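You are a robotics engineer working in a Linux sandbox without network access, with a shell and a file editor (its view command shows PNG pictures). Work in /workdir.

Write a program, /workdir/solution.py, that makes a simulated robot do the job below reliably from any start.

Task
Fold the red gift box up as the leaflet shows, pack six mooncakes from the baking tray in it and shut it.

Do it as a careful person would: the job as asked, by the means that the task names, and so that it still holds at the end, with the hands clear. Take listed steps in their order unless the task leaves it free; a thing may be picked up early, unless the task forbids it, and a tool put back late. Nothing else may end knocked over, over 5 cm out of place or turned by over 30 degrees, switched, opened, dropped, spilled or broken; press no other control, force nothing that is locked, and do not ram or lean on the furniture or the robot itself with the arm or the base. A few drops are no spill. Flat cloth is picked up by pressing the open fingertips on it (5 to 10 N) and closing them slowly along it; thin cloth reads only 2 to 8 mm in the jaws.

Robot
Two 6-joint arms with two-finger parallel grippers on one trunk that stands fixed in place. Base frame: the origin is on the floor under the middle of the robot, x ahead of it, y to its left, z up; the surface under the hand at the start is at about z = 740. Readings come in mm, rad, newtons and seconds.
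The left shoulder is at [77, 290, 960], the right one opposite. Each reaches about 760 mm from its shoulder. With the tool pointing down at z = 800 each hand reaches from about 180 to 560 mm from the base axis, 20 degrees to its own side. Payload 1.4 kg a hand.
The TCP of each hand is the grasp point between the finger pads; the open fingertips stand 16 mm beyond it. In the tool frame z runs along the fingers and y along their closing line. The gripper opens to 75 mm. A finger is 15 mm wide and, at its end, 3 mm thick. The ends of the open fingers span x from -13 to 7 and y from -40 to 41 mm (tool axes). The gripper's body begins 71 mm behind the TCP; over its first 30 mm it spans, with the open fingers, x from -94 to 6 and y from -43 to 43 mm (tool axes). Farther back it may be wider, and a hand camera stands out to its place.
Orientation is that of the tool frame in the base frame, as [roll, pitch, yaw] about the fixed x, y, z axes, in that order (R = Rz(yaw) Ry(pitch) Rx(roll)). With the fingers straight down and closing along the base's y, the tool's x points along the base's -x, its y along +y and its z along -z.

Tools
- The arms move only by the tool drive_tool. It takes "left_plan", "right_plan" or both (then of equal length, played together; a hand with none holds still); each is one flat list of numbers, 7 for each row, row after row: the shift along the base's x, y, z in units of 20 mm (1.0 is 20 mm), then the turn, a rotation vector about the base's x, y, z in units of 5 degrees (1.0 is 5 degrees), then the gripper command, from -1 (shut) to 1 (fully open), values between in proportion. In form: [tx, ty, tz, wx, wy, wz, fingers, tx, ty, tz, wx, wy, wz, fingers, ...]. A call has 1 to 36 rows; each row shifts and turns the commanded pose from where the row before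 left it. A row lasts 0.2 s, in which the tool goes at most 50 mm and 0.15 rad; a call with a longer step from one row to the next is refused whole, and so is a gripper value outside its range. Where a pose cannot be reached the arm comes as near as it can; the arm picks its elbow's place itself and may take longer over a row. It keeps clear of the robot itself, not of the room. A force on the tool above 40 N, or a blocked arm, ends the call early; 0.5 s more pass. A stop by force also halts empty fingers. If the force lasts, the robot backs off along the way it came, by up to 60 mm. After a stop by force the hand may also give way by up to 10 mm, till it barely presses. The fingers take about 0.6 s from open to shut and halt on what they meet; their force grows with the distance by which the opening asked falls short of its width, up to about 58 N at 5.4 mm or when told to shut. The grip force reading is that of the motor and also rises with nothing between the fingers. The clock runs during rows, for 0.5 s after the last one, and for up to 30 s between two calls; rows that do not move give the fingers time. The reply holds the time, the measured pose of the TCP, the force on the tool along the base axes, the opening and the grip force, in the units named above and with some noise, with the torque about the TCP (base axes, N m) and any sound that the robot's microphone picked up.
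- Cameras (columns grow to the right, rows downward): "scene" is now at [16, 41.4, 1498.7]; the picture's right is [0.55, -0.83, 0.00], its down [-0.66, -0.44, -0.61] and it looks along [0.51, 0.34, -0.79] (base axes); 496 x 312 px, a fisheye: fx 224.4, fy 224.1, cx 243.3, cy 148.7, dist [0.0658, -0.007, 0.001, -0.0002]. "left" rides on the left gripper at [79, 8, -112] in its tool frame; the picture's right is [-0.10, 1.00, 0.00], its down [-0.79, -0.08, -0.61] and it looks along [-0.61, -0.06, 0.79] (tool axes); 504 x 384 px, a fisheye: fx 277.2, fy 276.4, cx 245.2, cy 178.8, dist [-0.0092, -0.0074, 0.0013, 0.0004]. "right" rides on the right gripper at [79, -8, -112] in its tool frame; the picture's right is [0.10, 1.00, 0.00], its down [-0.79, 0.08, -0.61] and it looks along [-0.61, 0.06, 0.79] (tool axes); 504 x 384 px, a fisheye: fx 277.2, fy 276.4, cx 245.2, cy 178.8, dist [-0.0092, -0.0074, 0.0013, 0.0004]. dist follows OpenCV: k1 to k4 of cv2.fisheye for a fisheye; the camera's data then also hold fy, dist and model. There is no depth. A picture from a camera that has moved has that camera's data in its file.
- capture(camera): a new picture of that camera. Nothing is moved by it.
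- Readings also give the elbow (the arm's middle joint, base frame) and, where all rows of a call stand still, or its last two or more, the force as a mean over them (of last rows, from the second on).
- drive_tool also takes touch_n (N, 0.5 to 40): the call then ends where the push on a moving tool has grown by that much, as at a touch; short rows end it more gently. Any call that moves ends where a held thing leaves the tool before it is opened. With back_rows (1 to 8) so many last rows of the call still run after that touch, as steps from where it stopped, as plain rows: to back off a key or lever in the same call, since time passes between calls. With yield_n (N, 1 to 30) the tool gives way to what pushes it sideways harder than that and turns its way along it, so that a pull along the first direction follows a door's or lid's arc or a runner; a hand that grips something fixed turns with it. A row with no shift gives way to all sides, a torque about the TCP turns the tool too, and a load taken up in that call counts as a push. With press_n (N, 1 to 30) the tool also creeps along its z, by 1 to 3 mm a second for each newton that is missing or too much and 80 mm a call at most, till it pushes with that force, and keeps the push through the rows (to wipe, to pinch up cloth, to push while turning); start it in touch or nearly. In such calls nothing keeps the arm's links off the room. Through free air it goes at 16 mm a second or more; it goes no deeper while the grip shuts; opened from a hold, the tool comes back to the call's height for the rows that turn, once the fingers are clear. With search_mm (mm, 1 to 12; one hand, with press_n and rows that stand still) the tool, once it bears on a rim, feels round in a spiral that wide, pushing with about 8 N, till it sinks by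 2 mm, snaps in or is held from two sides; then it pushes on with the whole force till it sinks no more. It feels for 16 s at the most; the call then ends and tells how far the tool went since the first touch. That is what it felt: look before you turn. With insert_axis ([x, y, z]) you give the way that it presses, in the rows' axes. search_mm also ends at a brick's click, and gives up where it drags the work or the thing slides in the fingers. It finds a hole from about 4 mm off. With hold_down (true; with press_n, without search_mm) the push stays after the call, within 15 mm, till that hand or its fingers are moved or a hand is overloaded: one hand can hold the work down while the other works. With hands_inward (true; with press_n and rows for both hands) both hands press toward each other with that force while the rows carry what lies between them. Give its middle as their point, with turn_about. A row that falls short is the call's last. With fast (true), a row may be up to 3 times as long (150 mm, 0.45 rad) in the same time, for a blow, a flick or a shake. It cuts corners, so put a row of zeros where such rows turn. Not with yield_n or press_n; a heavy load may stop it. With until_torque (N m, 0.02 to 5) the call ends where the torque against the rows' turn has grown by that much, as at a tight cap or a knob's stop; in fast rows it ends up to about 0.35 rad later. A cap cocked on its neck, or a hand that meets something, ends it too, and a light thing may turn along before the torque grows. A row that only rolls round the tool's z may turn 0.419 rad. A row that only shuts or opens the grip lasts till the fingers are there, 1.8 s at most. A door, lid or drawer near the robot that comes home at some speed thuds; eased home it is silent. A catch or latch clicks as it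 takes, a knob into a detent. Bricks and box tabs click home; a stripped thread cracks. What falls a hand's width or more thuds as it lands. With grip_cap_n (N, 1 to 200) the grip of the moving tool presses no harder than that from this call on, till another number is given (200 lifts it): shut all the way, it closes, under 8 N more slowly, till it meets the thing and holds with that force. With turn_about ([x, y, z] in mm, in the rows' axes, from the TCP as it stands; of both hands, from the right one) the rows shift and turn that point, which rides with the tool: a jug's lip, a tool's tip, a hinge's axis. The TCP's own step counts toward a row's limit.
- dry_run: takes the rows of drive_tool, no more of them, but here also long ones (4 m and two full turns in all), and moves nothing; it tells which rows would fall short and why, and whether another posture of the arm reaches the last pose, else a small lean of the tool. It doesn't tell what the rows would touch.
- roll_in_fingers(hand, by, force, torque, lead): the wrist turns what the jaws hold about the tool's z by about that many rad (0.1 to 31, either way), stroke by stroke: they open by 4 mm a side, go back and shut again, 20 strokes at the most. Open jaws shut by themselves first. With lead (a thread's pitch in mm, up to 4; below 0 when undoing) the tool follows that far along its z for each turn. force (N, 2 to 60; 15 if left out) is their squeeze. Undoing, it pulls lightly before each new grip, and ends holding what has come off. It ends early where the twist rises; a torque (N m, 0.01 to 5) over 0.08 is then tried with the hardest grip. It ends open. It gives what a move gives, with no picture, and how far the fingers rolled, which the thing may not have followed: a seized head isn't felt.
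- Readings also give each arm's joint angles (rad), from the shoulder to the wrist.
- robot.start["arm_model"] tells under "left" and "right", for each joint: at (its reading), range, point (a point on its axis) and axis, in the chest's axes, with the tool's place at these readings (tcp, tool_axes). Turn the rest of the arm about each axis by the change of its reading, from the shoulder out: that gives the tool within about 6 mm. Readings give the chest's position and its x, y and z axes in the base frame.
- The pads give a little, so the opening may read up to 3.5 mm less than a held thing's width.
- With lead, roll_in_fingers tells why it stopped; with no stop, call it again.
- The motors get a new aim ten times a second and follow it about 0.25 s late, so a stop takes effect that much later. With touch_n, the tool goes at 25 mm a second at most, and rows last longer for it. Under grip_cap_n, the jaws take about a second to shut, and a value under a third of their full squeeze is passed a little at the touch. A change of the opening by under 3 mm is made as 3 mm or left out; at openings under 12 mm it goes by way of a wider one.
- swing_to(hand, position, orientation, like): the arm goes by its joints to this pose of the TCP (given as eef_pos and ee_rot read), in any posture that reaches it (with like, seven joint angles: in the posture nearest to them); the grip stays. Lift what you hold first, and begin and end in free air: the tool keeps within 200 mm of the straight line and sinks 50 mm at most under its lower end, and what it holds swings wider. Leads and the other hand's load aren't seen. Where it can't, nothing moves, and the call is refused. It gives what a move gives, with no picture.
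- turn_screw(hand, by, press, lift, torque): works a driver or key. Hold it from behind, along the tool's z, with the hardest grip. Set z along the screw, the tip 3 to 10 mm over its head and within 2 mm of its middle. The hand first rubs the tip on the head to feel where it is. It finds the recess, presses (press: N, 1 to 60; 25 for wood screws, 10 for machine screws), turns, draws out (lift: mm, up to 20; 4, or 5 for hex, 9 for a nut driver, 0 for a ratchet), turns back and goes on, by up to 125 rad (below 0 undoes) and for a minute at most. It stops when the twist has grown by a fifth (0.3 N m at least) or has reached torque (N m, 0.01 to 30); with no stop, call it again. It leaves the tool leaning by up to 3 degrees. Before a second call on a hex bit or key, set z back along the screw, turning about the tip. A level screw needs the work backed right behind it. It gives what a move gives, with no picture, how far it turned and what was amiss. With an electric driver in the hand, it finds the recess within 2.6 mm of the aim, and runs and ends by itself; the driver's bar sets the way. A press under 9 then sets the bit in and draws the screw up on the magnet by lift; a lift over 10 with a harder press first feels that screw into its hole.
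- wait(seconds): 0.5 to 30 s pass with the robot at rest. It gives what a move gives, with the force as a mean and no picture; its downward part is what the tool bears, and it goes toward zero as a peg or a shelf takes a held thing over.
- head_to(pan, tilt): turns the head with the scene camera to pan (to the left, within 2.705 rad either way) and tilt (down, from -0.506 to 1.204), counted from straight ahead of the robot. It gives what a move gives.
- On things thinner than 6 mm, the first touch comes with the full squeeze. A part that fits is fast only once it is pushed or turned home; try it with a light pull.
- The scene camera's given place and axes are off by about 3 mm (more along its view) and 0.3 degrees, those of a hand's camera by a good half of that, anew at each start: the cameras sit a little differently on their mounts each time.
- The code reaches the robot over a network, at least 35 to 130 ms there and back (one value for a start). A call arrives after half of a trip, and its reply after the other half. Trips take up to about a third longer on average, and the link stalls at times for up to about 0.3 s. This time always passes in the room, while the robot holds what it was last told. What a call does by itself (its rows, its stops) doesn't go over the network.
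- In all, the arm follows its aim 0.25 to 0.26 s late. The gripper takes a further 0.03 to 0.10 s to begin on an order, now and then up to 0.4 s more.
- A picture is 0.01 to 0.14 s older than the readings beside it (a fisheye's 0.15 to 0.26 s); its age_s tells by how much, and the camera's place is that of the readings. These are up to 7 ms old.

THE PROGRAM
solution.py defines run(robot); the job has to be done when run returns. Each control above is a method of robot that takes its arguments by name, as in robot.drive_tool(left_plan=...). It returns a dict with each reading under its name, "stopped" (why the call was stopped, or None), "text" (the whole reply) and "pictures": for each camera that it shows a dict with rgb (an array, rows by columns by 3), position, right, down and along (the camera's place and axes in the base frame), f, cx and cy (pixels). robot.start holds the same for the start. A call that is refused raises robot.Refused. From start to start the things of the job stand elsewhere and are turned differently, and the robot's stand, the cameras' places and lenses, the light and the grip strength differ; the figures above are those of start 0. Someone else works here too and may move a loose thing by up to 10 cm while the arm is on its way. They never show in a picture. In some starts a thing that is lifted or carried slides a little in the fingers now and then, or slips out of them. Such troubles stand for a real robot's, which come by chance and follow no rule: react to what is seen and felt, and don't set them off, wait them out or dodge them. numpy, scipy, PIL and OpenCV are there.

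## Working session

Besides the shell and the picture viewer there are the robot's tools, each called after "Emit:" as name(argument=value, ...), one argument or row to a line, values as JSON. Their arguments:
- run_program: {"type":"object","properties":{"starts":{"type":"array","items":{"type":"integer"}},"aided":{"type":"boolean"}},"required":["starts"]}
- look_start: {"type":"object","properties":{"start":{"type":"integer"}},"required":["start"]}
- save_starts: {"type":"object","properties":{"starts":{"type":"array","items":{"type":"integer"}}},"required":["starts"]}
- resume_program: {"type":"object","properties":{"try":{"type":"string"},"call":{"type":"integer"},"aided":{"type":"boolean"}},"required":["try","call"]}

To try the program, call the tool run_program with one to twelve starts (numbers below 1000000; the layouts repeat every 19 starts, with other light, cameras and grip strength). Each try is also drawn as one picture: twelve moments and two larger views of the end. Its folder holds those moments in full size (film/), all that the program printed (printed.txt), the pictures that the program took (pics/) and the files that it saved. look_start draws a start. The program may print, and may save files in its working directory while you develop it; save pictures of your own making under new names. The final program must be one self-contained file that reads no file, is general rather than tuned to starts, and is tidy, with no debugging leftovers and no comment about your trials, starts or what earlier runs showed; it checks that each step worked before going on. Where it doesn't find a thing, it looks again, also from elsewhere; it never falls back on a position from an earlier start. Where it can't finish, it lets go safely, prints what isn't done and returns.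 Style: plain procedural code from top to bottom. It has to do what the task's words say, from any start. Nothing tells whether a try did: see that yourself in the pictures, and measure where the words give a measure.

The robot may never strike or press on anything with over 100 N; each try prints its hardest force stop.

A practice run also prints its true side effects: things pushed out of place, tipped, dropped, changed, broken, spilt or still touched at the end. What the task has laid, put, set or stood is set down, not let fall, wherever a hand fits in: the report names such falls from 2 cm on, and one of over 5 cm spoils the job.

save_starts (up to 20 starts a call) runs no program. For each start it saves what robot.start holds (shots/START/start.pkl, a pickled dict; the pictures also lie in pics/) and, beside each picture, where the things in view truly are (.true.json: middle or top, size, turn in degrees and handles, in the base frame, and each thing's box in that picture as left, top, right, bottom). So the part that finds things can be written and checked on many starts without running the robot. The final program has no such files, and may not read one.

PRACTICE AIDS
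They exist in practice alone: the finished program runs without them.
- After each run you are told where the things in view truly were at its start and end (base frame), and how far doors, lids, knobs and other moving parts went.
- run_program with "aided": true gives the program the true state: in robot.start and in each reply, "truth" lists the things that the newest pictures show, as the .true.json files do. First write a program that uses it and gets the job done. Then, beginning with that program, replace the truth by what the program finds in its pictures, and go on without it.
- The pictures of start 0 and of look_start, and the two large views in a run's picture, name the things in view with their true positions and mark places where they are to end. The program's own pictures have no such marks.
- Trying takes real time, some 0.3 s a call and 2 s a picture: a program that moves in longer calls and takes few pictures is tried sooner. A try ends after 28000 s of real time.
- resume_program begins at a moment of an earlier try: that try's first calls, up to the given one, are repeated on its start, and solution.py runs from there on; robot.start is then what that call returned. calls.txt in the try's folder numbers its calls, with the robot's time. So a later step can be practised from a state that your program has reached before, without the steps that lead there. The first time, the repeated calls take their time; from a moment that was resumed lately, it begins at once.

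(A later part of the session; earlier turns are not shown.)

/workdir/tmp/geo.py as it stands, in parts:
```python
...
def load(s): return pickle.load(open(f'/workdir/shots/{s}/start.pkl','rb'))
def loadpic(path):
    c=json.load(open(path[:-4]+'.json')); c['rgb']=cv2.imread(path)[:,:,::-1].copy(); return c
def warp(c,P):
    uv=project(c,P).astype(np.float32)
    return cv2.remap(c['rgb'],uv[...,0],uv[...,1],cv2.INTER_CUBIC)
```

View /workdir/tmp/a.png

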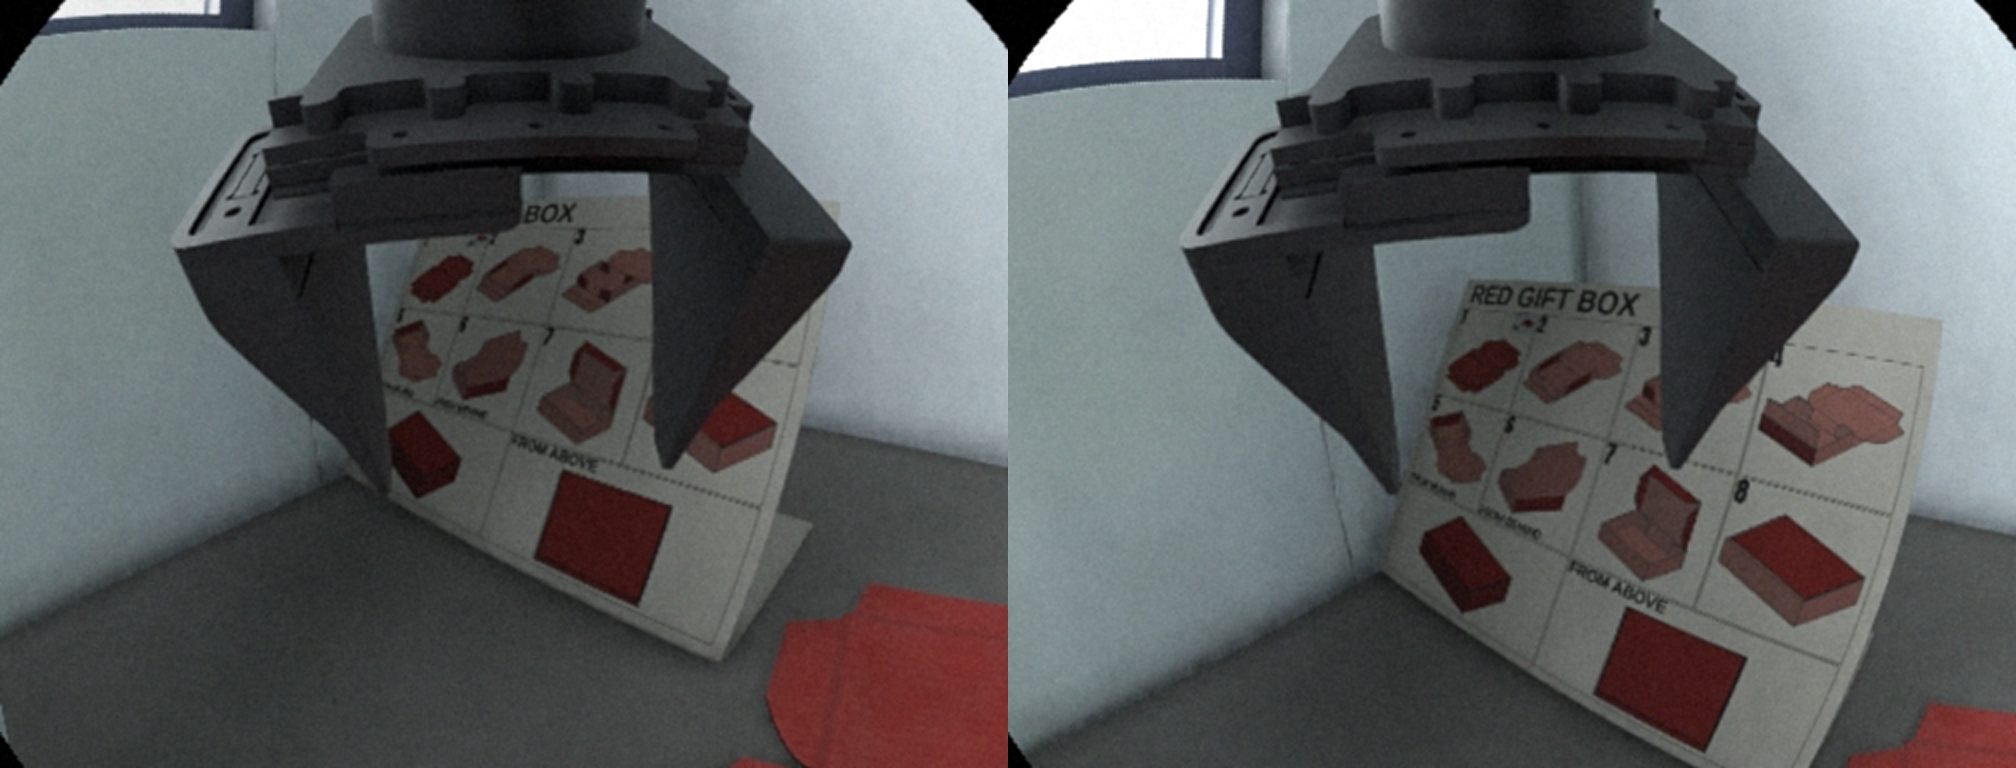

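```bash
cd /workdir; cat > solution.py <<'E'
import numpy as np
from scipy.spatial.transform import Rotation as Rot
def run(robot):
    st={'r':robot.start}
    def pose(h):
        r=st['r']; return np.array(r[h+'_eef_pos']),Rot.from_euler('xyz',r[h+'_ee_rot'])
    def go(h,p,R,g):
        p0,R0=pose(h); d=np.array(p)-p0; w=(R*R0.inv()).as_rotvec()
        n=int(max(np.linalg.norm(d)/25,np.linalg.norm(w)/0.1,1))+1
        row=[*(d/20/n),*(np.degrees(w)/5/n),g]
        st['r']=robot.drive_tool(**{h+'_plan':[float(x) for x in row*n+[0,0,0,0,0,0,g]*3]})
        print(np.round(p),st['r'][h+'_eef_pos'],np.round(np.degrees((pose(h)[1]*R.inv()).as_rotvec()),1),st['r']['stopped'])
    D=Rot.from_euler('xyz',[np.pi,0,np.pi])
    go('left',[430,400,1000],Rot.from_euler('y',-30,degrees=True)*D,1)
    R=Rot.from_euler('y',-50,degrees=True)*D
    for p in [[640,420,1030],[660,520,1040],[665,620,1040],[620,620,970],[615,520,970],[600,420,970],[450,500,1020]]:
        go('left',p,R,1)
        robot.capture(camera='left')
E
```

```text
(no output)
```

Emit:
run_program(
  starts=[0],
)

```text
start 0: the program ran to its end; ended at 17 s after 15 calls; force stops 0; side effects: none; picture: runs/003_start0/film.png
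truly, at the start (base frame, mm): red gift box middle [405.0, 160.0, 741.0], turned -85.0 degrees; mooncake middle [405.0, -167.0, 756.0], turned 140.0 degrees; red gift box inside top [407.0, 160.0, 743.0], turned -85.0 degrees; mooncake middle [325.0, -166.0, 756.0], turned 106.0 degrees; mooncake middle [327.0, -86.0, 756.0], turned 89.0 degrees; mooncake middle [407.0, -87.0, 756.0], turned 123.0 degrees; mooncake middle [485.0, -169.0, 756.0], turned 174.0 degrees; mooncake middle [487.0, -89.0, 756.0], turned 157.0 degrees; red gift box front wall middle [304.0, 150.0, 741.0], turned to -0.0 degrees (shut 90.0, open 0.0); red gift box wall top middle [277.0, 148.0, 741.0], turned to -0.0 degrees (shut 90.0, open 0.0); red gift box inner wall middle [249.0, 145.0, 741.0], turned to -0.0 degrees (shut 90.0, open 0.0); baking tray middle [406.0, -127.0, 746.0], turned -91.0 degrees; red gift box right front ear middle [315.0, 25.0, 741.0], turned to -0.0 degrees (shut 90.0, open 0.0); red gift box right side middle [417.0, 34.0, 741.0], turned to 0.0 degrees (shut 90.0, open 0.0); red gift box left front ear middle [291.0, 276.0, 741.0], turned to -0.0 degrees (shut 90.0, open 0.0); red gift box left side middle [393.0, 286.0, 741.0], turned to 0.0 degrees (shut 90.0, open 0.0)
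truly, at the end (base frame, mm): red gift box middle [405.0, 160.0, 741.0], turned -85.0 degrees; mooncake middle [405.0, -167.0, 756.0], turned 140.0 degrees; red gift box inside top [407.0, 160.0, 743.0], turned -85.0 degrees; mooncake middle [325.0, -166.0, 756.0], turned 106.0 degrees; mooncake middle [327.0, -86.0, 756.0], turned 89.0 degrees; mooncake middle [407.0, -87.0, 756.0], turned 123.0 degrees; mooncake middle [485.0, -169.0, 756.0], turned 174.0 degrees; mooncake middle [487.0, -89.0, 756.0], turned 157.0 degrees; baking tray middle [406.0, -127.0, 746.0], turned -91.0 degrees; red gift box right front ear middle [315.0, 25.0, 741.0], turned to -0.0 degrees (shut 90.0, open 0.0); gift box leaflet middle [698.0, 548.0, 873.0], turned -96.0 degrees; red gift box right side middle [417.0, 34.0, 741.0], turned to 0.0 degrees (shut 90.0, open 0.0); yellow t-shirt middle [616.0, -312.0, 752.0], its own corners (two of the hem, then the upper outer ends) [[491.0, -241.0, 742.0], [504.0, -238.0, 752.0], [592.0, -322.0, 756.0], [597.0, -338.0, 745.0]], the middle of its top edge [518.0, -383.0, 749.0], 25% lying open; red gift box left back ear middle [494.0, 295.0, 741.0], turned to 0.0 degrees (shut 90.0, open 0.0); red gift box right back ear middle [517.0, 44.0, 741.0], turned to 0.0 degrees (shut 90.0, open 0.0); red gift box left side middle [393.0, 286.0, 741.0], turned to 0.0 degrees (shut 90.0, open 0.0)
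truly, parts that move: red gift box front wall turns from 90 (shut) to 0 (open) degrees: -0 at the start, -0 to -0 on the way, -0 at the end; red gift box wall top turns from 90 (shut) to 0 (open) degrees: -0 at the start, -0 to -0 on the way, -0 at the end; red gift box inner wall turns from 90 (shut) to 0 (open) degrees: -0 at the start, -0 to -0 on the way, -0 at the end; red gift box right front ear turns from 90 (shut) to 0 (open) degrees: -0 at the start, -0 to -0 on the way, -0 at the end; red gift box right side turns from 90 (shut) to 0 (open) degrees: 0 at the start, 0 to 0 on the way, 0 at the end; red gift box left front ear turns from 90 (shut) to 0 (open) degrees: -0 at the start, -0 to -0 on the way, -0 at the end; red gift box left side turns from 90 (shut) to 0 (open) degrees: 0 at the start, 0 to 0 on the way, 0 at the end; red gift box left back ear turns from 90 (shut) to 0 (open) degrees: 0 at the start, 0 to 0 on the way, 0 at the end
[ 430  400 1000] [423.3, 399.1, 998.8] [0.2 0.9 0.5] None
[ 640  420 1030] [643.1, 426.2, 1036.9] [ 0.6 -0.8 -0.1] None
[ 660  520 1040] [651.7, 464.6, 1023.0] [-0.5  1.1  0.4] None
[ 665  620 1040] [652.0, 466.6, 1023.9] [-0.4  0.9  0.4] None
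[620 620 970] [633.4, 544.7, 1015.6] [ 0.4 -1.6 -0. ] None
[615 520 970] [613.4, 519.4, 966.1] [-0.2 -0.6 -0.7] None
[600 420 970] [603.1, 419.1, 956.7] [-0.9  2.  -0.3] None
[ 450  500 1020] [456.0, 503.7, 1025.4] [ 1.  -0.8  1. ] None
```

```bash
cd /workdir/tmp; ls ../runs/003_start0/pics/*.png; python3 - <<'E'
from geo import *
import glob
fs=sorted(glob.glob('../runs/003_start0/pics/*left.png'))[1:]
ims=[cv2.resize(cv2.rotate(cv2.imread(f),cv2.ROTATE_180),None,fx=1.3,fy=1.3,interpolation=cv2.INTER_CUBIC) for f in fs]
ims=[ims[i] for i in [0,1,3,4,5,6]]
cv2.imwrite('a.png',np.vstack([np.hstack(ims[:3]),np.hstack(ims[3:])]))
E
```

```text
../runs/003_start0/pics/000_left.png
../runs/003_start0/pics/000_right.png
../runs/003_start0/pics/000_scene.png
../runs/003_start0/pics/004_left.png
../runs/003_start0/pics/006_left.png
../runs/003_start0/pics/008_left.png
../runs/003_start0/pics/010_left.png
../runs/003_start0/pics/013_left.png
../runs/003_start0/pics/015_left.png
../runs/003_start0/pics/018_left.png
```

View /workdir/tmp/a.png

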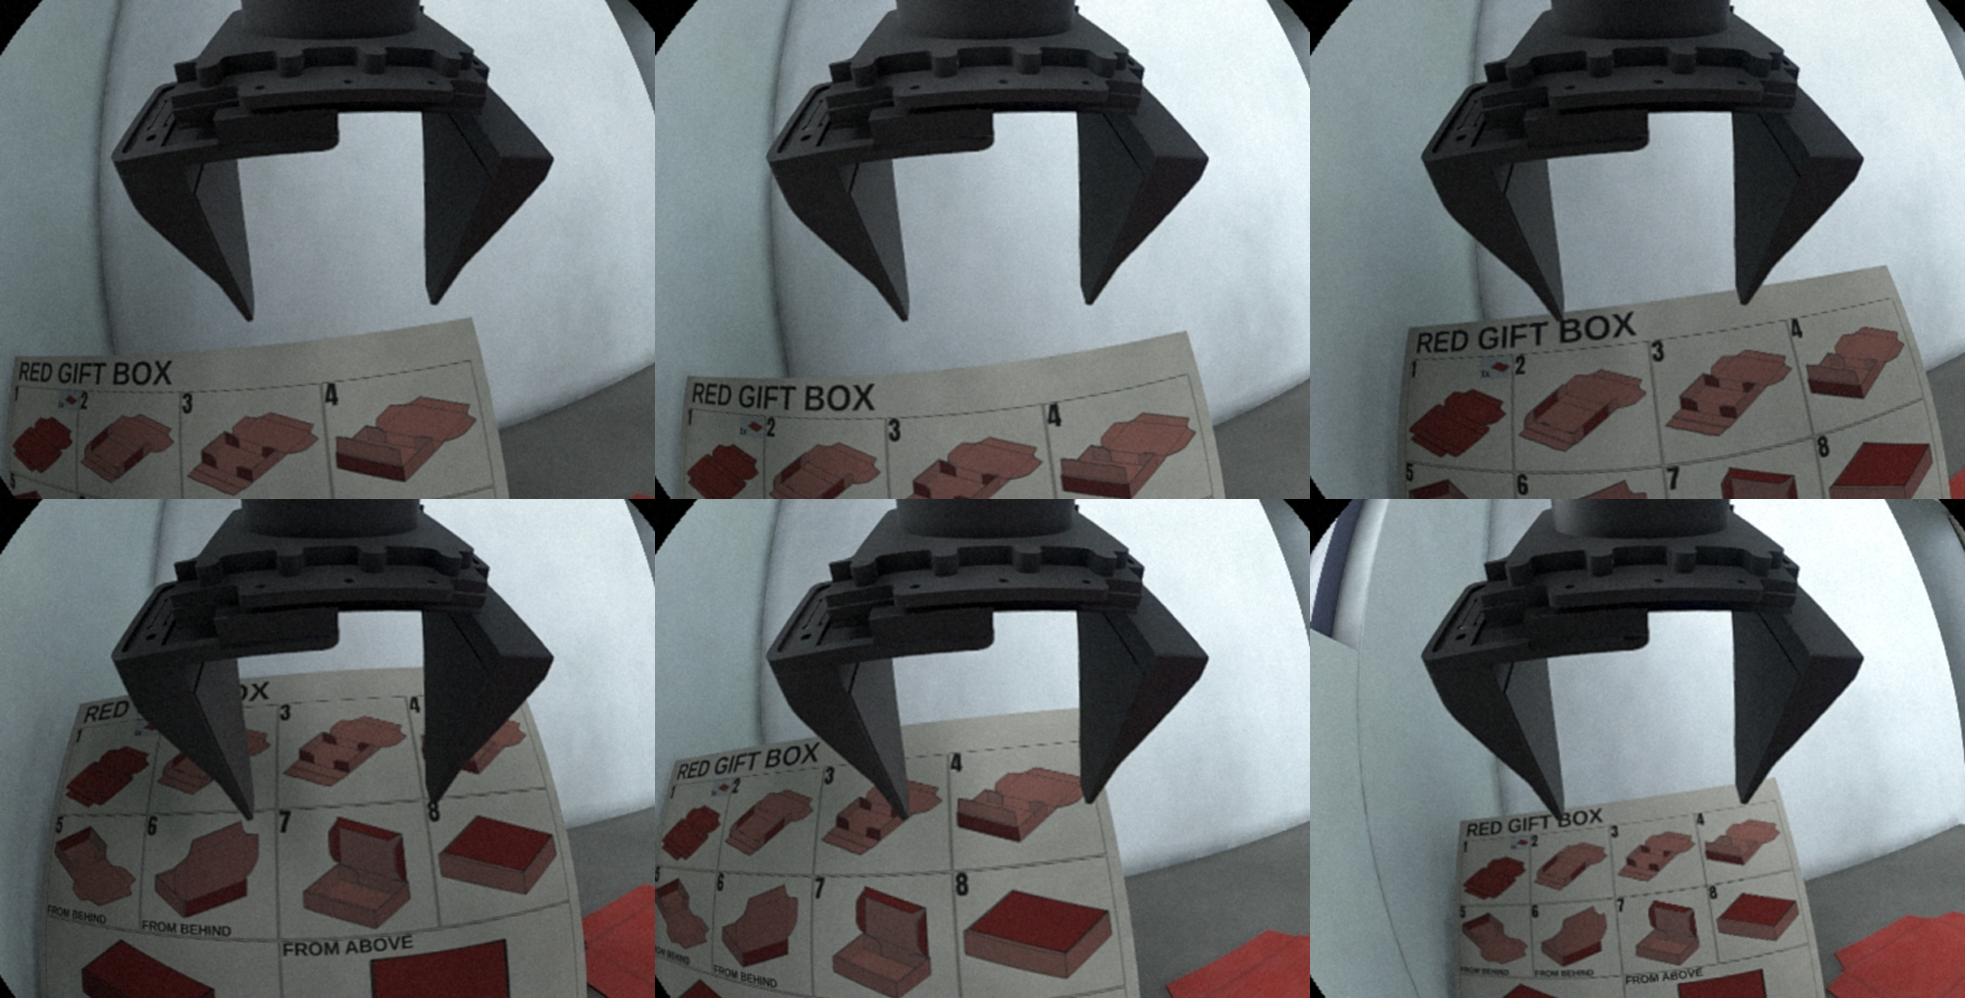

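```bash
cd /workdir/tmp; python3 - <<'E'
from geo import *
def crop(n,x0,y0,x1,y1,k):
    im=cv2.rotate(cv2.imread(f'../runs/003_start0/pics/{n}_left.png'),cv2.ROTATE_180)[y0:y1,x0:x1]
    im=np.clip(im.astype(float)*2.0,0,255).astype(np.uint8)
    return cv2.resize(im,None,fx=k,fy=k,interpolation=cv2.INTER_LANCZOS4)
a=crop('010',60,225,480,370,4);b=crop('013',25,230,445,375,4)
cv2.imwrite('a.png',np.vstack([a,b]))
E
```

```text
(no output)
```

View /workdir/tmp/a.png

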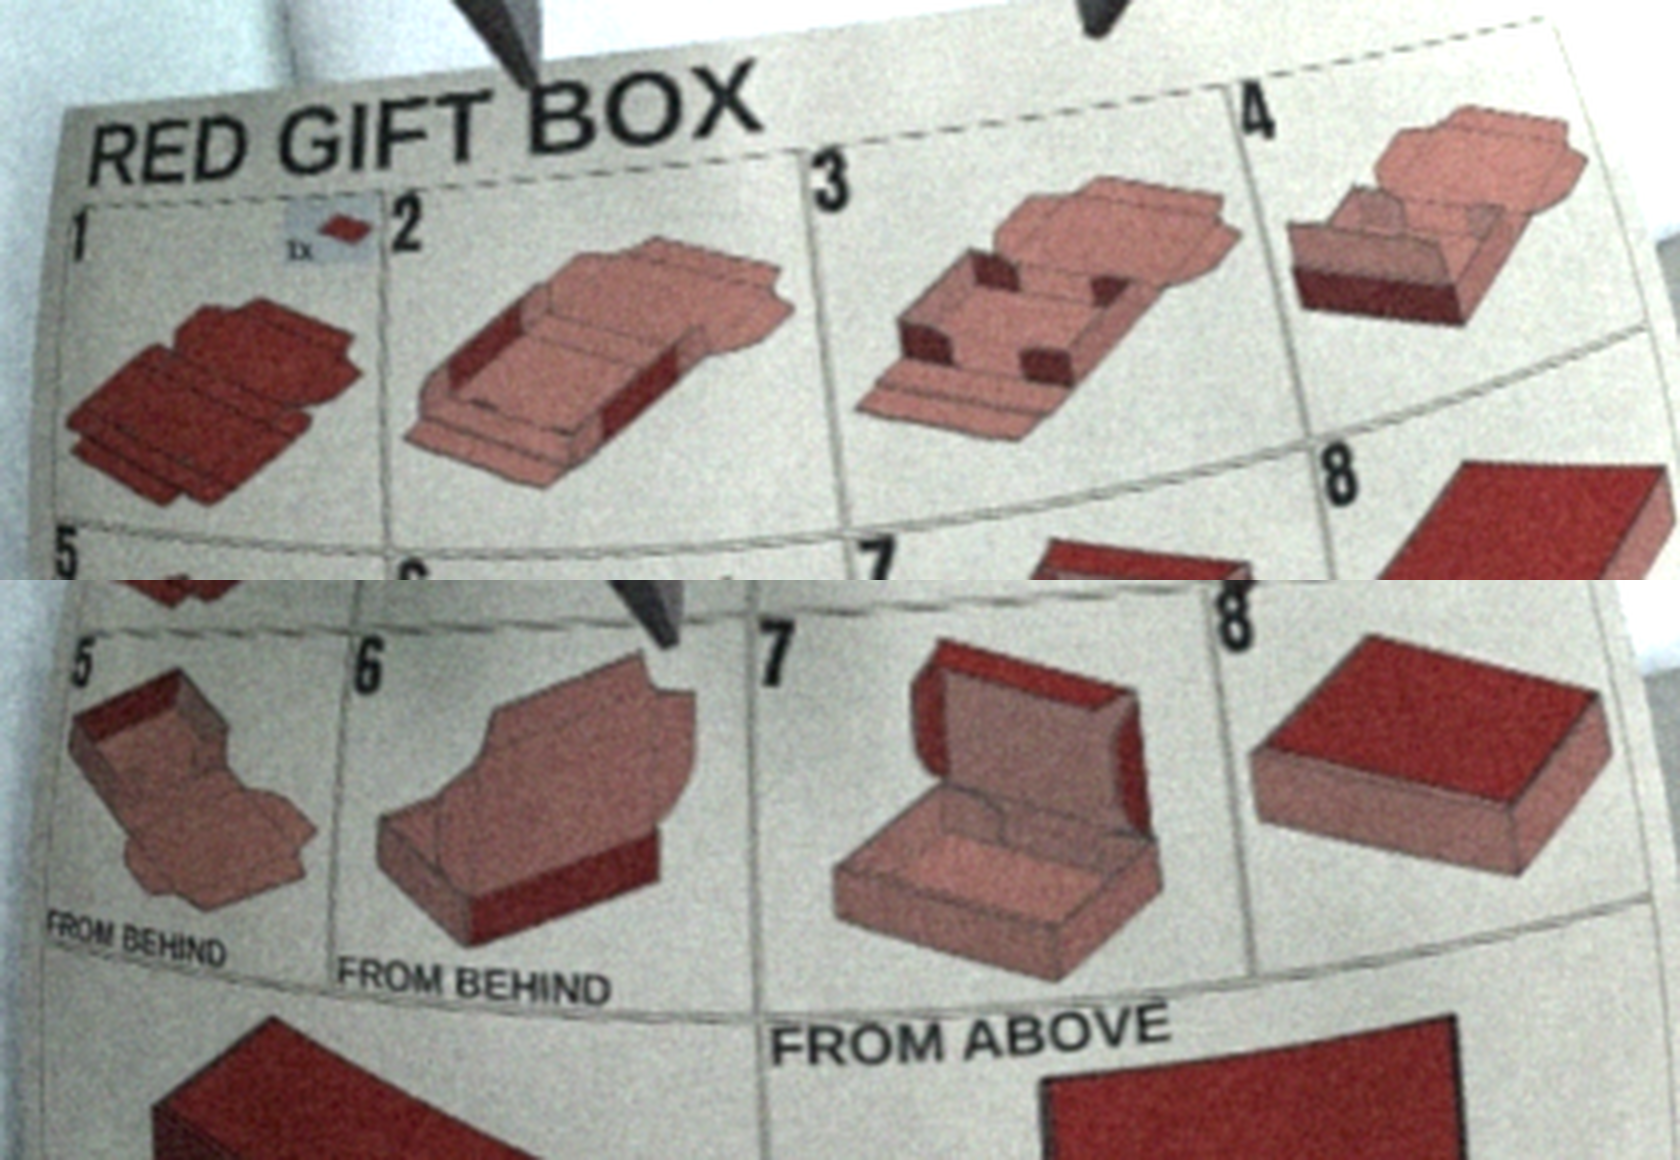

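```bash
cd /workdir; cat > solution.py <<'E'
import numpy as np, pickle
from scipy.spatial.transform import Rotation as Rot
np.set_printoptions(precision=1,suppress=True,linewidth=200)
def run(robot):
    st={'r':robot.start}
    def pose(h):
        r=st['r']; return np.array(r[h+'_eef_pos']),Rot.from_euler('xyz',r[h+'_ee_rot'])
    cmd={h:pose(h) for h in ['left','right']}
    def go(h,p,R,g,v=25,still=2,**kw):
        p=np.array(p,float)
        p0,R0=cmd[h]; d=p-p0; w=(R*R0.inv()).as_rotvec()
        n=int(max(np.linalg.norm(d)/v,np.linalg.norm(w)/0.1,0))+1
        row=[*(d/20/n),*(np.degrees(w)/5/n),g]
        r=st['r']=robot.drive_tool(**{h+'_plan':[float(x) for x in row*n+[0,0,0,0,0,0,g]*still]},**kw)
        cmd[h]=(p,R)
        print(h[0],p,'e',np.array(r[h+'_eef_pos'])-p,np.degrees((pose(h)[1]*R.inv()).as_rotvec()),'F',r[h+'_contact_force'],r.get(h+'_mean force'),r['stopped'] or '')
    D=Rot.from_euler('xyz',[np.pi,0,np.pi])
    go('right',[300,-350,950],D,1)
    for p in [[270,150,860],[350,160,860],[450,170,860],[550,180,860],[630,180,860],[550,260,830],[430,250,830],[330,240,830],[330,70,830],[430,80,830],[550,100,830],[300,150,800]]:
        R=D if p[0]<560 else Rot.from_euler('y',-15,degrees=True)*D
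        go('left',p,R,1)
        robot.capture(camera='left')
    go('left',[300,420,800],D,-1)
    for i in range(5): go('left',[300+2*(i+1),420,800],D,-1,still=0)
    for i in range(8): go('left',[310-2*(i+1),420,800],D,-1,still=0)
    for i in range(5): go('left',[294,420+2*(i+1),800],D,-1,still=0)
    for i in range(8): go('left',[294,430-2*(i+1),800],D,-1,still=0)
    for z in [780,770,766,762,758,754,750,746,742,738,742,746,750,754,758,762,766,770]: go('left',[294,414,z],D,-1,still=3)
    robot.capture(camera='left')
    robot.capture(camera='scene')
E
```

```text
(no output)
```

Emit:
run_program(
  starts=[0],
  aided=true,
)

```text
start 0: the program ran to its end; ended at 73 s after 72 calls; force stops 0; side effects: none; picture: runs/004_start0/film.png
truly, at the start (base frame, mm): red gift box middle [405.0, 160.0, 741.0], turned -85.0 degrees; mooncake middle [405.0, -167.0, 756.0], turned 140.0 degrees; red gift box inside top [407.0, 160.0, 743.0], turned -85.0 degrees; mooncake middle [325.0, -166.0, 756.0], turned 106.0 degrees; mooncake middle [327.0, -86.0, 756.0], turned 89.0 degrees; mooncake middle [407.0, -87.0, 756.0], turned 123.0 degrees; mooncake middle [485.0, -169.0, 756.0], turned 174.0 degrees; mooncake middle [487.0, -89.0, 756.0], turned 157.0 degrees; red gift box front wall middle [304.0, 150.0, 741.0], turned to -0.0 degrees (shut 90.0, open 0.0); red gift box wall top middle [277.0, 148.0, 741.0], turned to -0.0 degrees (shut 90.0, open 0.0); red gift box inner wall middle [249.0, 145.0, 741.0], turned to -0.0 degrees (shut 90.0, open 0.0); baking tray middle [406.0, -127.0, 746.0], turned -91.0 degrees; red gift box right front ear middle [315.0, 25.0, 741.0], turned to -0.0 degrees (shut 90.0, open 0.0); red gift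 box right side middle [417.0, 34.0, 741.0], turned to 0.0 degrees (shut 90.0, open 0.0); red gift box left front ear middle [291.0, 276.0, 741.0], turned to -0.0 degrees (shut 90.0, open 0.0); red gift box left side middle [393.0, 286.0, 741.0], turned to 0.0 degrees (shut 90.0, open 0.0)
truly, at the end (base frame, mm): red gift box middle [405.0, 160.0, 741.0], turned -85.0 degrees; mooncake middle [405.0, -167.0, 756.0], turned 140.0 degrees; red gift box inside top [407.0, 160.0, 743.0], turned -85.0 degrees; mooncake middle [325.0, -166.0, 756.0], turned 106.0 degrees; mooncake middle [327.0, -86.0, 756.0], turned 89.0 degrees; mooncake middle [407.0, -87.0, 756.0], turned 123.0 degrees; mooncake middle [485.0, -169.0, 756.0], turned 174.0 degrees; mooncake middle [487.0, -89.0, 756.0], turned 157.0 degrees; red gift box left front ear middle [291.0, 276.0, 741.0], turned to -0.0 degrees (shut 90.0, open 0.0); red gift box inner wall middle [249.0, 145.0, 741.0], turned to -0.0 degrees (shut 90.0, open 0.0); red gift box wall top middle [277.0, 148.0, 741.0], turned to -0.0 degrees (shut 90.0, open 0.0); red gift box front wall middle [304.0, 150.0, 741.0], turned to -0.0 degrees (shut 90.0, open 0.0); red gift box left side middle [393.0, 286.0, 741.0], turned to 0.0 degrees (shut 90.0, open 0.0); red gift box right front ear middle [315.0, 25.0, 741.0], turned to -0.0 degrees (shut 90.0, open 0.0); red gift box left back ear middle [494.0, 295.0, 741.0], turned to 0.0 degrees (shut 90.0, open 0.0); baking tray middle [406.0, -127.0, 746.0], turned -91.0 degrees
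truly, parts that move: red gift box front wall turns from 90 (shut) to 0 (open) degrees: -0 at the start, -0 to -0 on the way, -0 at the end; red gift box wall top turns from 90 (shut) to 0 (open) degrees: -0 at the start, -0 to -0 on the way, -0 at the end; red gift box inner wall turns from 90 (shut) to 0 (open) degrees: -0 at the start, -0 to -0 on the way, -0 at the end; red gift box right front ear turns from 90 (shut) to 0 (open) degrees: -0 at the start, -0 to -0 on the way, -0 at the end; red gift box right side turns from 90 (shut) to 0 (open) degrees: 0 at the start, 0 to 0 on the way, 0 at the end; red gift box left front ear turns from 90 (shut) to 0 (open) degrees: -0 at the start, -0 to -0 on the way, -0 at the end; red gift box left side turns from 90 (shut) to 0 (open) degrees: 0 at the start, 0 to 0 on the way, 0 at the end; red gift box back wall turns from 90 (shut) to 0 (open) degrees: -0 at the start, -0 to -0 on the way, -0 at the end
ne 
l [294. 428. 800.] e [ -95.7 -136.9   -1.7] [-0.8 11.9 -0. ] F [2.5, 0.4, -1.4] None 
l [294. 426. 800.] e [ -95.9 -134.9   -1.7] [-0.8 12.  -0.1] F [1.7, 0.7, -0.2] None 
l [294. 424. 800.] e [ -95.6 -134.3   -1.8] [-0.8 12.  -0.1] F [1.5, 1.8, -1.1] None 
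l [294. 422. 800.] e [ -95.8 -133.5   -1.9] [-0.7 12.  -0.1] F [1.4, 0.4, -0.4] None 
l [294. 420. 800.] e [ -96.1 -133.4   -1.7] [-0.6 12.  -0.1] F [1.6, 0.7, -1.2] None 
l [294. 418. 800.] e [ -96.2 -133.4   -1.6] [-0.5 12.  -0.3] F [3.2, -0.8, -1.4] None 
l [294. 416. 800.] e [ -96.3 -133.1   -1.7] [-0.4 12.  -0.2] F [0.7, 0.5, -0.9] None 
l [294. 414. 800.] e [ -96.5 -132.7   -1.6] [-0.4 12.  -0.2] F [0.4, 1.7, -1.1] None 
l [294. 414. 780.] e [ -93.4 -133.3    1.6] [-0.4 11.3 -0.2] F [0.3, -0.2, 1.2] [0.37, 0.5, 1.35] 
l [294. 414. 770.] e [ -94.7 -133.3    1.7] [-0.3 11.5 -0.2] F [0.3, 1.1, 1.6] [0.46, 0.67, 1.22] 
l [294. 414. 766.] e [ -93.9 -133.7    0.3] [-0.3 11.4 -0.2] F [0.2, 0.8, 1.8] [-0.06, 0.46, 1.75] 
l [294. 414. 762.] e [ -94.4 -133.5    1. ] [-0.3 11.5 -0.2] F [-0.7, 0.2, 1.8] [-0.33, 0.68, 1.34] 
l [294. 414. 758.] e [ -93.7 -133.7    0. ] [-0.2 11.3 -0.1] F [-0.4, 1.2, 0.2] [-0.16, 0.17, 1.42] 
l [294. 414. 754.] e [ -95.1 -133.6    0.5] [-0.3 11.5 -0.2] F [-0.3, 0.6, 2.0] [0.48, 0.35, 0.99] 
l [294. 414. 750.] e [ -94.8 -133.6    0.7] [-0.3 11.4 -0.2] F [1.0, 0.1, 1.3] [0.53, 0.2, 1.63] 
l [294. 414. 746.] e [ -93.9 -133.7    4. ] [-0.3 11.3 -0.2] F [-1.1, 1.3, 9.3] [0.0, 0.73, 10.04] 
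l [294. 414. 742.] e [ -94.6 -133.6    7.2] [-0.3 11.6 -0.2] F [0.3, -0.5, 13.0] [0.02, 0.59, 13.43] 
l [294. 414. 738.] e [ -94.4 -133.5   11.4] [-0.3 12.  -0.2] F [0.8, 0.2, 17.2] [0.04, 0.52, 17.96] 
l [294. 414. 742.] e [ -94.5 -133.6    7.4] [-0.3 12.  -0.2] F [0.7, 0.8, 9.9] [0.66, 0.21, 9.43] 
l [294. 414. 746.] e [ -94.9 -133.5    3.5] [-0.3 12.  -0.1] F [2.5, 1.2, 2.9] [1.9, -0.13, 3.08] 
l [294. 414. 750.] e [ -95.4 -133.5   -0.1] [-0.3 12.2 -0.1] F [1.5, -0.8, -1.2] [1.51, 0.25, -0.9] 
l [294. 414. 754.] e [ -94.  -133.6   -1.4] [-0.3 11.5 -0.2] F [0.9, 0.3, -2.5] [1.77, 0.48, -1.95] 
l [294. 414. 758.] e [ -94.1 -133.4   -1.2] [-0.3 11.4 -0.1] F [1.5, -0.3, -2.1] [1.83, -0.12, -2.02] 
l [294. 414. 762.] e [ -95.5 -133.3   -0.9] [-0.3 11.6 -0.1] F [1.2, 0.0, -1.5] [0.7, 0.24, -2.04] 
l [294. 414. 766.] e [ -96.6 -133.5   -1.4] [-0.3 11.7 -0.2] F [0.3, 0.8, -1.1] [1.01, -0.02, -2.14] 
l [294. 414. 770.] e [ -97.4 -133.6   -0.9] [-0.3 11.8 -0.2] F [0.3, 0.5, -1.7] [0.24, 0.65, -1.86]
```

```bash
cd /workdir; head -30 runs/004_start0/printed.txt; ls runs/004_start0/pics/*.png | xargs -n1 basename | tr '\n' ' '
```

```text
r [ 300. -350.  950.] e [-2.3  1.5 -0.8] [ 0.3  0.7 -0.3] F [3.2, -0.4, 0.6] [2.86, 0.17, 1.08] 
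l [270. 150. 860.] e [ 2.   1.2 -0.3] [ 0.7  0.3 -0.2] F [1.7, 0.6, 0.1] [1.71, -0.23, 0.08] 
l [350. 160. 860.] e [-0.4 -1.2  1.6] [ 0.3 -0.7  0.2] F [-2.5, 1.2, -1.6] [-2.27, 0.74, -0.55] 
l [450. 170. 860.] e [-0.9 -1.6  3.7] [ 0.4 -0.8  0.2] F [-3.9, 0.1, 0.0] [-4.68, 1.33, -0.74] 
l [550. 180. 860.] e [-35.9  -2.1   0.7] [0.7 0.6 0.3] F [0.1, -0.6, -0.5] None 
l [630. 180. 860.] e [-94.1  -5.4   9.8] [-0.7  9.8 -0. ] F [0.6, 0.1, 1.3] None 
l [550. 260. 830.] e [-104.5   -2.9  -10.6] [ 0.7 13.   0. ] F [-3.2, -0.5, 0.2] [1.61, -0.23, -1.51] 
l [430. 250. 830.] e [-99.3   1.9  -4. ] [ 0.5 12.5 -0.4] F [1.7, 0.0, -0.4] [3.22, 0.28, -0.54] 
l [330. 240. 830.] e [-99.5   0.8  -2.9] [ 0.6 12.3 -0.2] F [1.8, 0.5, -0.9] [2.46, 0.18, -0.87] 
l [330.  70. 830.] e [-95.3  -0.2  -1.7] [-0.2 10.7 -0.1] F [-1.2, 2.3, 0.0] [-1.8, 2.15, 0.34] 
l [430.  80. 830.] e [-99.1  -4.1   1.3] [-1.  11.4  0.3] F [-2.3, 1.0, 0.7] [-3.79, 1.57, 0.36] 
l [550. 100. 830.] e [-105.4   -6.    -0.3] [-0.4 12.4  0.5] F [-1.9, -0.2, 0.5] None 
l [300. 150. 800.] e [-102.2   -0.5   -3.8] [ 0.9 12.1 -0.1] F [2.1, -0.9, -0.6] [2.29, -0.9, -0.98] 
l [300. 420. 800.] e [-101.5 -131.9   -2.1] [-0.7 12.   0.2] F [2.0, -1.5, 0.2] None 
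l [302. 420. 800.] e [-103.6 -132.1   -1.9] [-0.7 12.1  0.2] F [0.8, -0.9, -0.6] None 
l [304. 420. 800.] e [-105.6 -132.    -1.9] [-0.7 12.1  0.2] F [-0.1, -0.6, -0.1] None 
l [306. 420. 800.] e [-105.5 -131.7   -1.4] [-0.7 11.8  0.2] F [-1.3, -1.2, 0.5] None 
l [308. 420. 800.] e [-105.4 -131.7   -1.5] [-0.7 11.7  0.2] F [-1.0, -0.1, 0.2] None 
l [310. 420. 800.] e [-104.1 -132.    -1.3] [-0.7 11.5  0.2] F [-2.3, -0.2, 0.8] None 
l [308. 420. 800.] e [-102.1 -132.    -1.4] [-0.7 11.4  0.2] F [-1.1, -0.2, -0.2] None 
l [306. 420. 800.] e [-100.  -131.6   -1.4] [-0.7 11.4  0.2] F [1.6, -0.6, -0.5] None 
l [304. 420. 800.] e [-101.5 -131.    -2.1] [-0.7 11.8  0.2] F [1.4, -0.9, -1.4] None 
l [302. 420. 800.] e [-102.5 -131.4   -2.4] [-0.7 12.1  0. ] F [1.2, -0.5, -1.6] None 
l [300. 420. 800.] e [-100.7 -131.3   -1.9] [-0.7 12.   0. ] F [0.9, -0.3, -1.9] None 
l [298. 420. 800.] e [ -98.7 -131.3   -1.9] [-0.7 12.   0. ] F [1.2, 0.4, -0.6] None 
l [296. 420. 800.] e [ -96.8 -131.3   -1.9] [-0.7 12.   0. ] F [1.4, -0.3, -0.5] None 
l [294. 420. 800.] e [ -94.8 -131.2   -1.9] [-0.7 12.   0. ] F [1.2, 0.5, -0.9] None 
l [294. 422. 800.] e [ -95.1 -133.4   -2.1] [-0.7 12.   0. ] F [1.7, 0.4, -0.8] None 
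l [294. 424. 800.] e [ -95.2 -135.4   -2. ] [-0.7 12.   0. ] F [1.2, 0.2, -0.4] None 
l [294. 426. 800.] e [ -95.2 -137.4   -2. ] [-0.7 12.   0. ] F [1.4, 0.1, -1.5] None 
000_left.png 000_right.png 000_scene.png 003_left.png 006_left.png 008_left.png 010_left.png 012_left.png 015_left.png 017_left.png 019_left.png 022_left.png 024_left.png 026_left.png 029_left.png 083_left.png 084_scene.png 
```

```bash
cd /workdir/tmp; python3 - <<'E'
from geo import *
a=np.radians(5.2);U=np.array([np.cos(a),np.sin(a),0]);V=np.array([-np.sin(a),np.cos(a),0]);C=np.array([405,160,743.])
u,v=np.meshgrid(np.arange(340,-210,-1.),np.arange(180,-180,-1.),indexing='ij')
P=C+u[...,None]*U+v[...,None]*V
ims=[]
for n in ['003_left','006_left','008_left','010_left','012_left','015_left','017_left','024_left','026_left','084_scene']:
    c=loadpic(f'../runs/004_start0/pics/{n}.png');im=warp(c,P)[:,:,::-1].copy()
    for uu in [-76.4,76.4,-125.5,-132.5,126.5]: cv2.line(im,(0,int(340-uu)),(20,int(340-uu)),(0,255,0),1);cv2.line(im,(340,int(340-uu)),(360,int(340-uu)),(0,255,0),1)
    for vv in [-101.5,101.5]: cv2.line(im,(int(180-vv),0),(int(180-vv),550),(0,255,0),1)
    ims.append(im)
cv2.imwrite('a.png',np.vstack([np.hstack(ims[:5]),np.hstack(ims[5:])]))
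E
```

```text
(no output)
```

View /workdir/tmp/a.png

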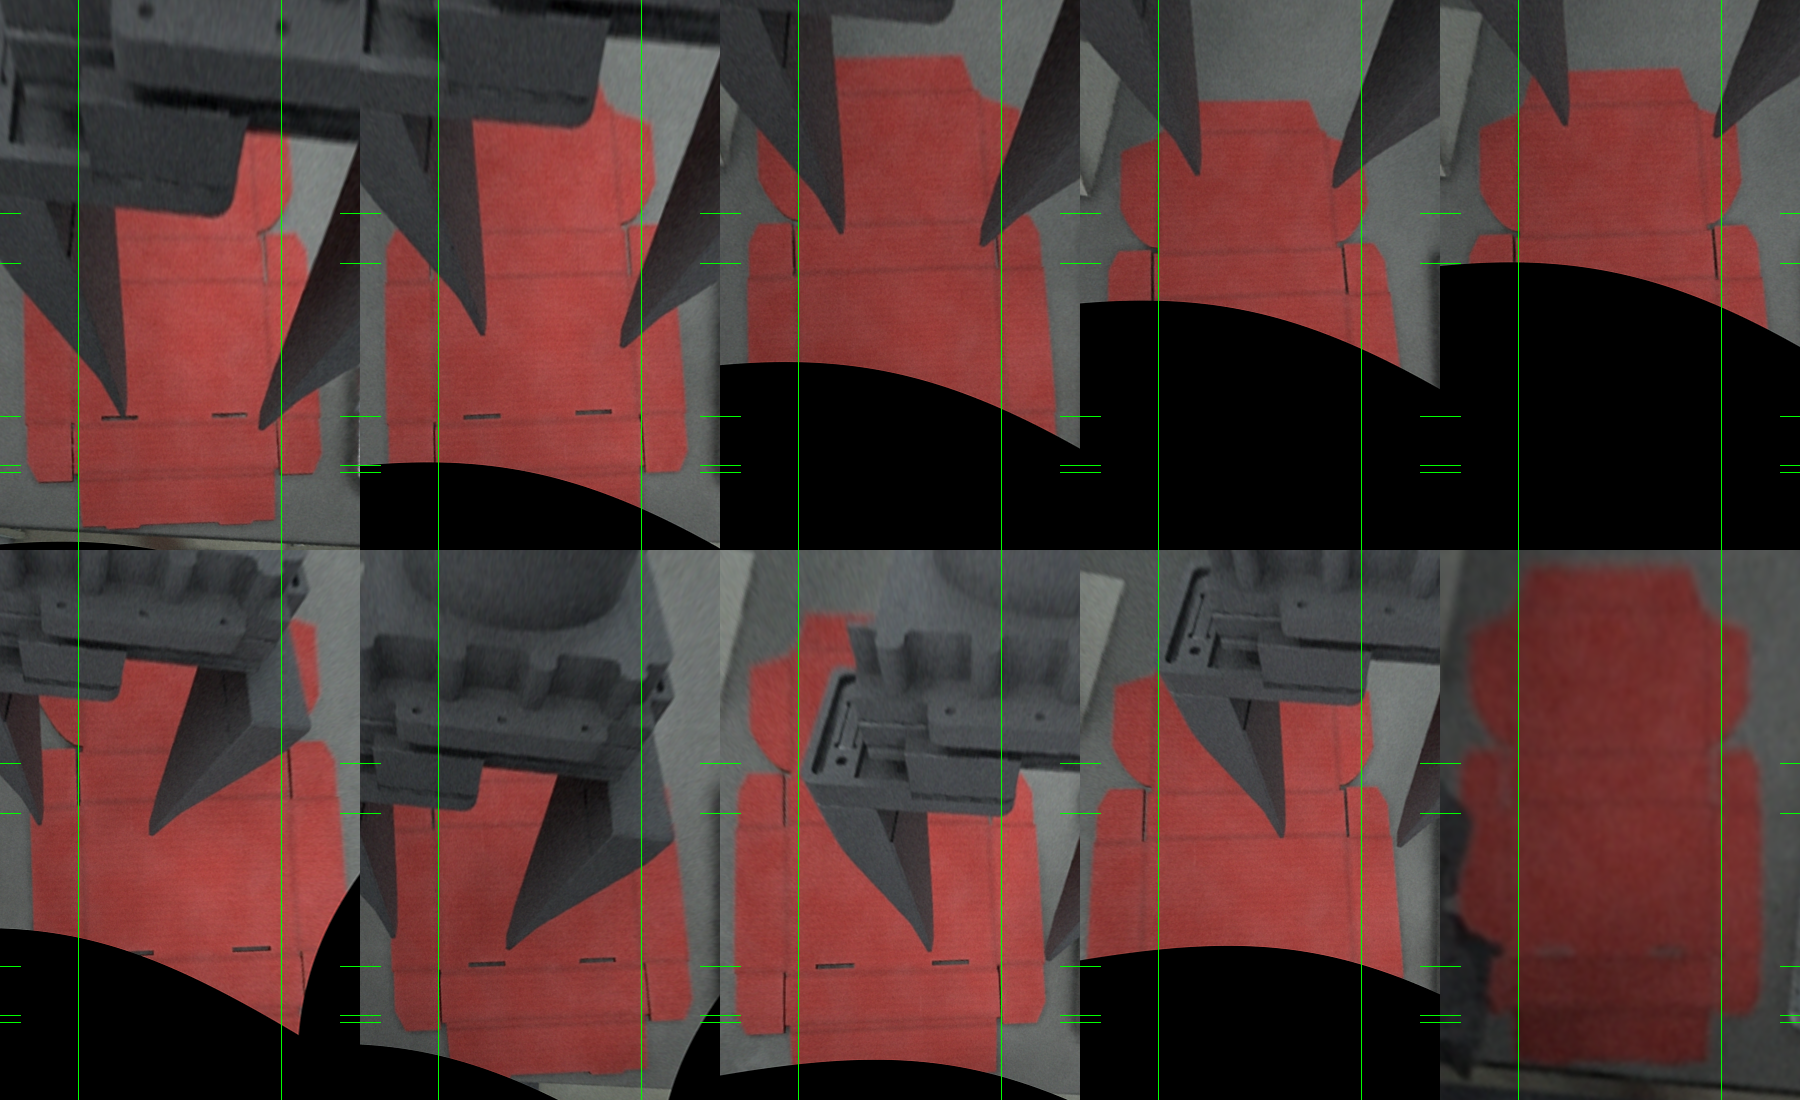

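```bash
cd /workdir/tmp; python3 - <<'E'
from geo import *
import collections
acc=collections.defaultdict(list)
for s in range(19):
    seen={};mc={}
    for c in ['scene','left','right']:
        for t in json.load(open(f'/workdir/shots/{s}/pics/000_{c}.true.json'))['things']:
            seen[t['name']]=t
            if t['name']=='mooncake': mc[tuple(t['centre'])]=1
    b=seen['red gift box'];a=np.radians(b['yaw']+90)
    R=np.array([[np.cos(a),np.sin(a)],[-np.sin(a),np.cos(a)]]);C=np.array(b['centre'][:2])
    for k,t in seen.items():
        if k.startswith('red gift box '):
            for f in ['centre','pivot','top']:
                if f in t: acc[k,f].append(R@(np.array(t[f][:2])-C))
            if 'handles' in t: acc[k,'h'].append(R@(np.array(t['handles'][0][:2])-C))
    m=np.array(list(mc))[:,:2]
    print(s,C,b['yaw']+90,'cakes mid',m.mean(0).round(),'in box frame',(R@(m.mean(0)-C)).round(),'dist from L',np.linalg.norm(m-[60,300],axis=1).round().max(),'R',np.linalg.norm(m-[60,-300],axis=1).round().max(), 'boxL/R',np.linalg.norm(C-[60,300]).round(),np.linalg.norm(C-[60,-300]).round())
for k in sorted(acc): print(k,len(acc[k]),np.mean(acc[k],0).round(1))
E
```

```text
0 [405. 160.] 5.0 cakes mid [ 406. -127.] in box frame [ -24. -286.] dist from L 633.0 R 476.0 boxL/R 372.0 575.0
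1 [365. 271.] 16.0 cakes mid [530. -33.] in box frame [  74. -338.] dist from L 666.0 R 587.0 boxL/R 306.0 647.0
2 [438. 181.] 18.0 cakes mid [ 406. -114.] in box frame [-122. -270.] dist from L 625.0 R 481.0 boxL/R 396.0 612.0
3 [357. 171.] 8.0 cakes mid [ 389. -110.] in box frame [  -7. -282.] dist from L 603.0 R 469.0 boxL/R 324.0 557.0
4 [414. 167.] -17.0 cakes mid [ 428. -126.] in box frame [ 100. -276.] dist from L 646.0 R 497.0 boxL/R 378.0 586.0
5 [460. 164.] 27.0 cakes mid [ 445. -150.] in box frame [-156. -273.] dist from L 677.0 R 502.0 boxL/R 422.0 613.0
6 [407. 161.] -7.0 cakes mid [ 428. -121.] in box frame [  56. -278.] dist from L 643.0 R 499.0 boxL/R 374.0 577.0
7 [279. 132.] 54.0 cakes mid [474. -48.] in box frame [ -31. -263.] dist from L 588.0 R 573.0 boxL/R 276.0 484.0
8 [344. 203.] 30.0 cakes mid [512. -55.] in box frame [  16. -307.] dist from L 661.0 R 574.0 boxL/R 300.0 578.0
9 [385. 110.] 65.0 cakes mid [ 582. -136.] in box frame [-140. -283.] dist from L 764.0 R 623.0 boxL/R 376.0 523.0
10 [348. 223.] 18.0 cakes mid [598. -76.] in box frame [ 145. -362.] dist from L 745.0 R 643.0 boxL/R 298.0 597.0
11 [423. 166.] 16.0 cakes mid [ 462. -171.] in box frame [ -55. -335.] dist from L 701.0 R 511.0 boxL/R 387.0 591.0
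12 [353. 246.] 40.0 cakes mid [576.  52.] in box frame [  46. -292.] dist from L 640.0 R 711.0 boxL/R 298.0 620.0
13 [252. 163.] 36.0 cakes mid [ 470. -104.] in box frame [  19. -344.] dist from L 658.0 R 525.0 boxL/R 236.0 501.0
14 [370. 162.] -25.0 cakes mid [ 385. -152.] in box frame [ 146. -278.] dist from L 639.0 R 447.0 boxL/R 339.0 556.0
15 [295. 119.] 51.0 cakes mid [ 499. -136.] in box frame [ -69. -319.] dist from L 706.0 R 529.0 boxL/R 297.0 480.0
16 [284. 142.] 40.0 cakes mid [518. -93.] in box frame [  28. -331.] dist from L 654.0 R 592.0 boxL/R 274.0 496.0
17 [395. 232.] 44.0 cakes mid [546. -20.] in box frame [ -66. -286.] dist from L 644.0 R 648.0 boxL/R 342.0 629.0
18 [373. 197.] 16.0 cakes mid [ 400. -115.] in box frame [ -60. -307.] dist from L 617.0 R 477.0 boxL/R 330.0 587.0
('red gift box back wall', 'centre') 15 [101.3  -0. ]
('red gift box back wall', 'pivot') 15 [76.6 -0. ]
('red gift box front wall', 'centre') 18 [-1.013e+02  1.000e-01]
('red gift box front wall', 'pivot') 18 [-76.7   0.2]
('red gift box inner wall', 'centre') 19 [-1.566e+02  1.000e-01]
('red gift box inner wall', 'h') 19 [-1.728e+02  1.000e-01]
('red gift box inner wall', 'pivot') 19 [-132.4    0.2]
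('red gift box inside', 'top') 19 [ 1.6 -0. ]
('red gift box left back ear', 'centre') 3 [100.7 126.2]
('red gift box left back ear', 'h') 3 [121.5 116.2]
('red gift box left back ear', 'pivot') 3 [ 73.5 126.5]
('red gift box left front ear', 'centre') 10 [-102.7  126.2]
('red gift box left front ear', 'h') 10 [-125.2  116.2]
('red gift box left front ear', 'pivot') 10 [-73.3 126.9]
('red gift box left side', 'centre') 14 [  0.  126.3]
('red gift box left side', 'pivot') 14 [-1.000e-01  1.015e+02]
('red gift box lid', 'centre') 1 [197.   1.]
('red gift box lid', 'pivot') 1 [125.4   0.9]
('red gift box right back ear', 'centre') 9 [ 100.4 -126.3]
('red gift box right back ear', 'h') 9 [ 121.4 -122.1]
('red gift box right back ear', 'pivot') 9 [  72.9 -127. ]
('red gift box right front ear', 'centre') 19 [-102.6 -125.8]
('red gift box right front ear', 'h') 19 [-125.4 -121.7]
('red gift box right front ear', 'pivot') 19 [ -73.3 -126.7]
('red gift box right lid wing', 'centre') 1 [ 200.9 -114.9]
('red gift box right lid wing', 'h') 1 [ 212.3 -128.8]
('red gift box right lid wing', 'pivot') 1 [198.2 -95.8]
('red gift box right side', 'centre') 17 [  -0.  -126.3]
('red gift box right side', 'pivot') 17 [  -0.  -101.5]
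('red gift box wall top', 'centre') 18 [-129.1    0.2]
('red gift box wall top', 'pivot') 18 [-1.257e+02  1.000e-01]
```

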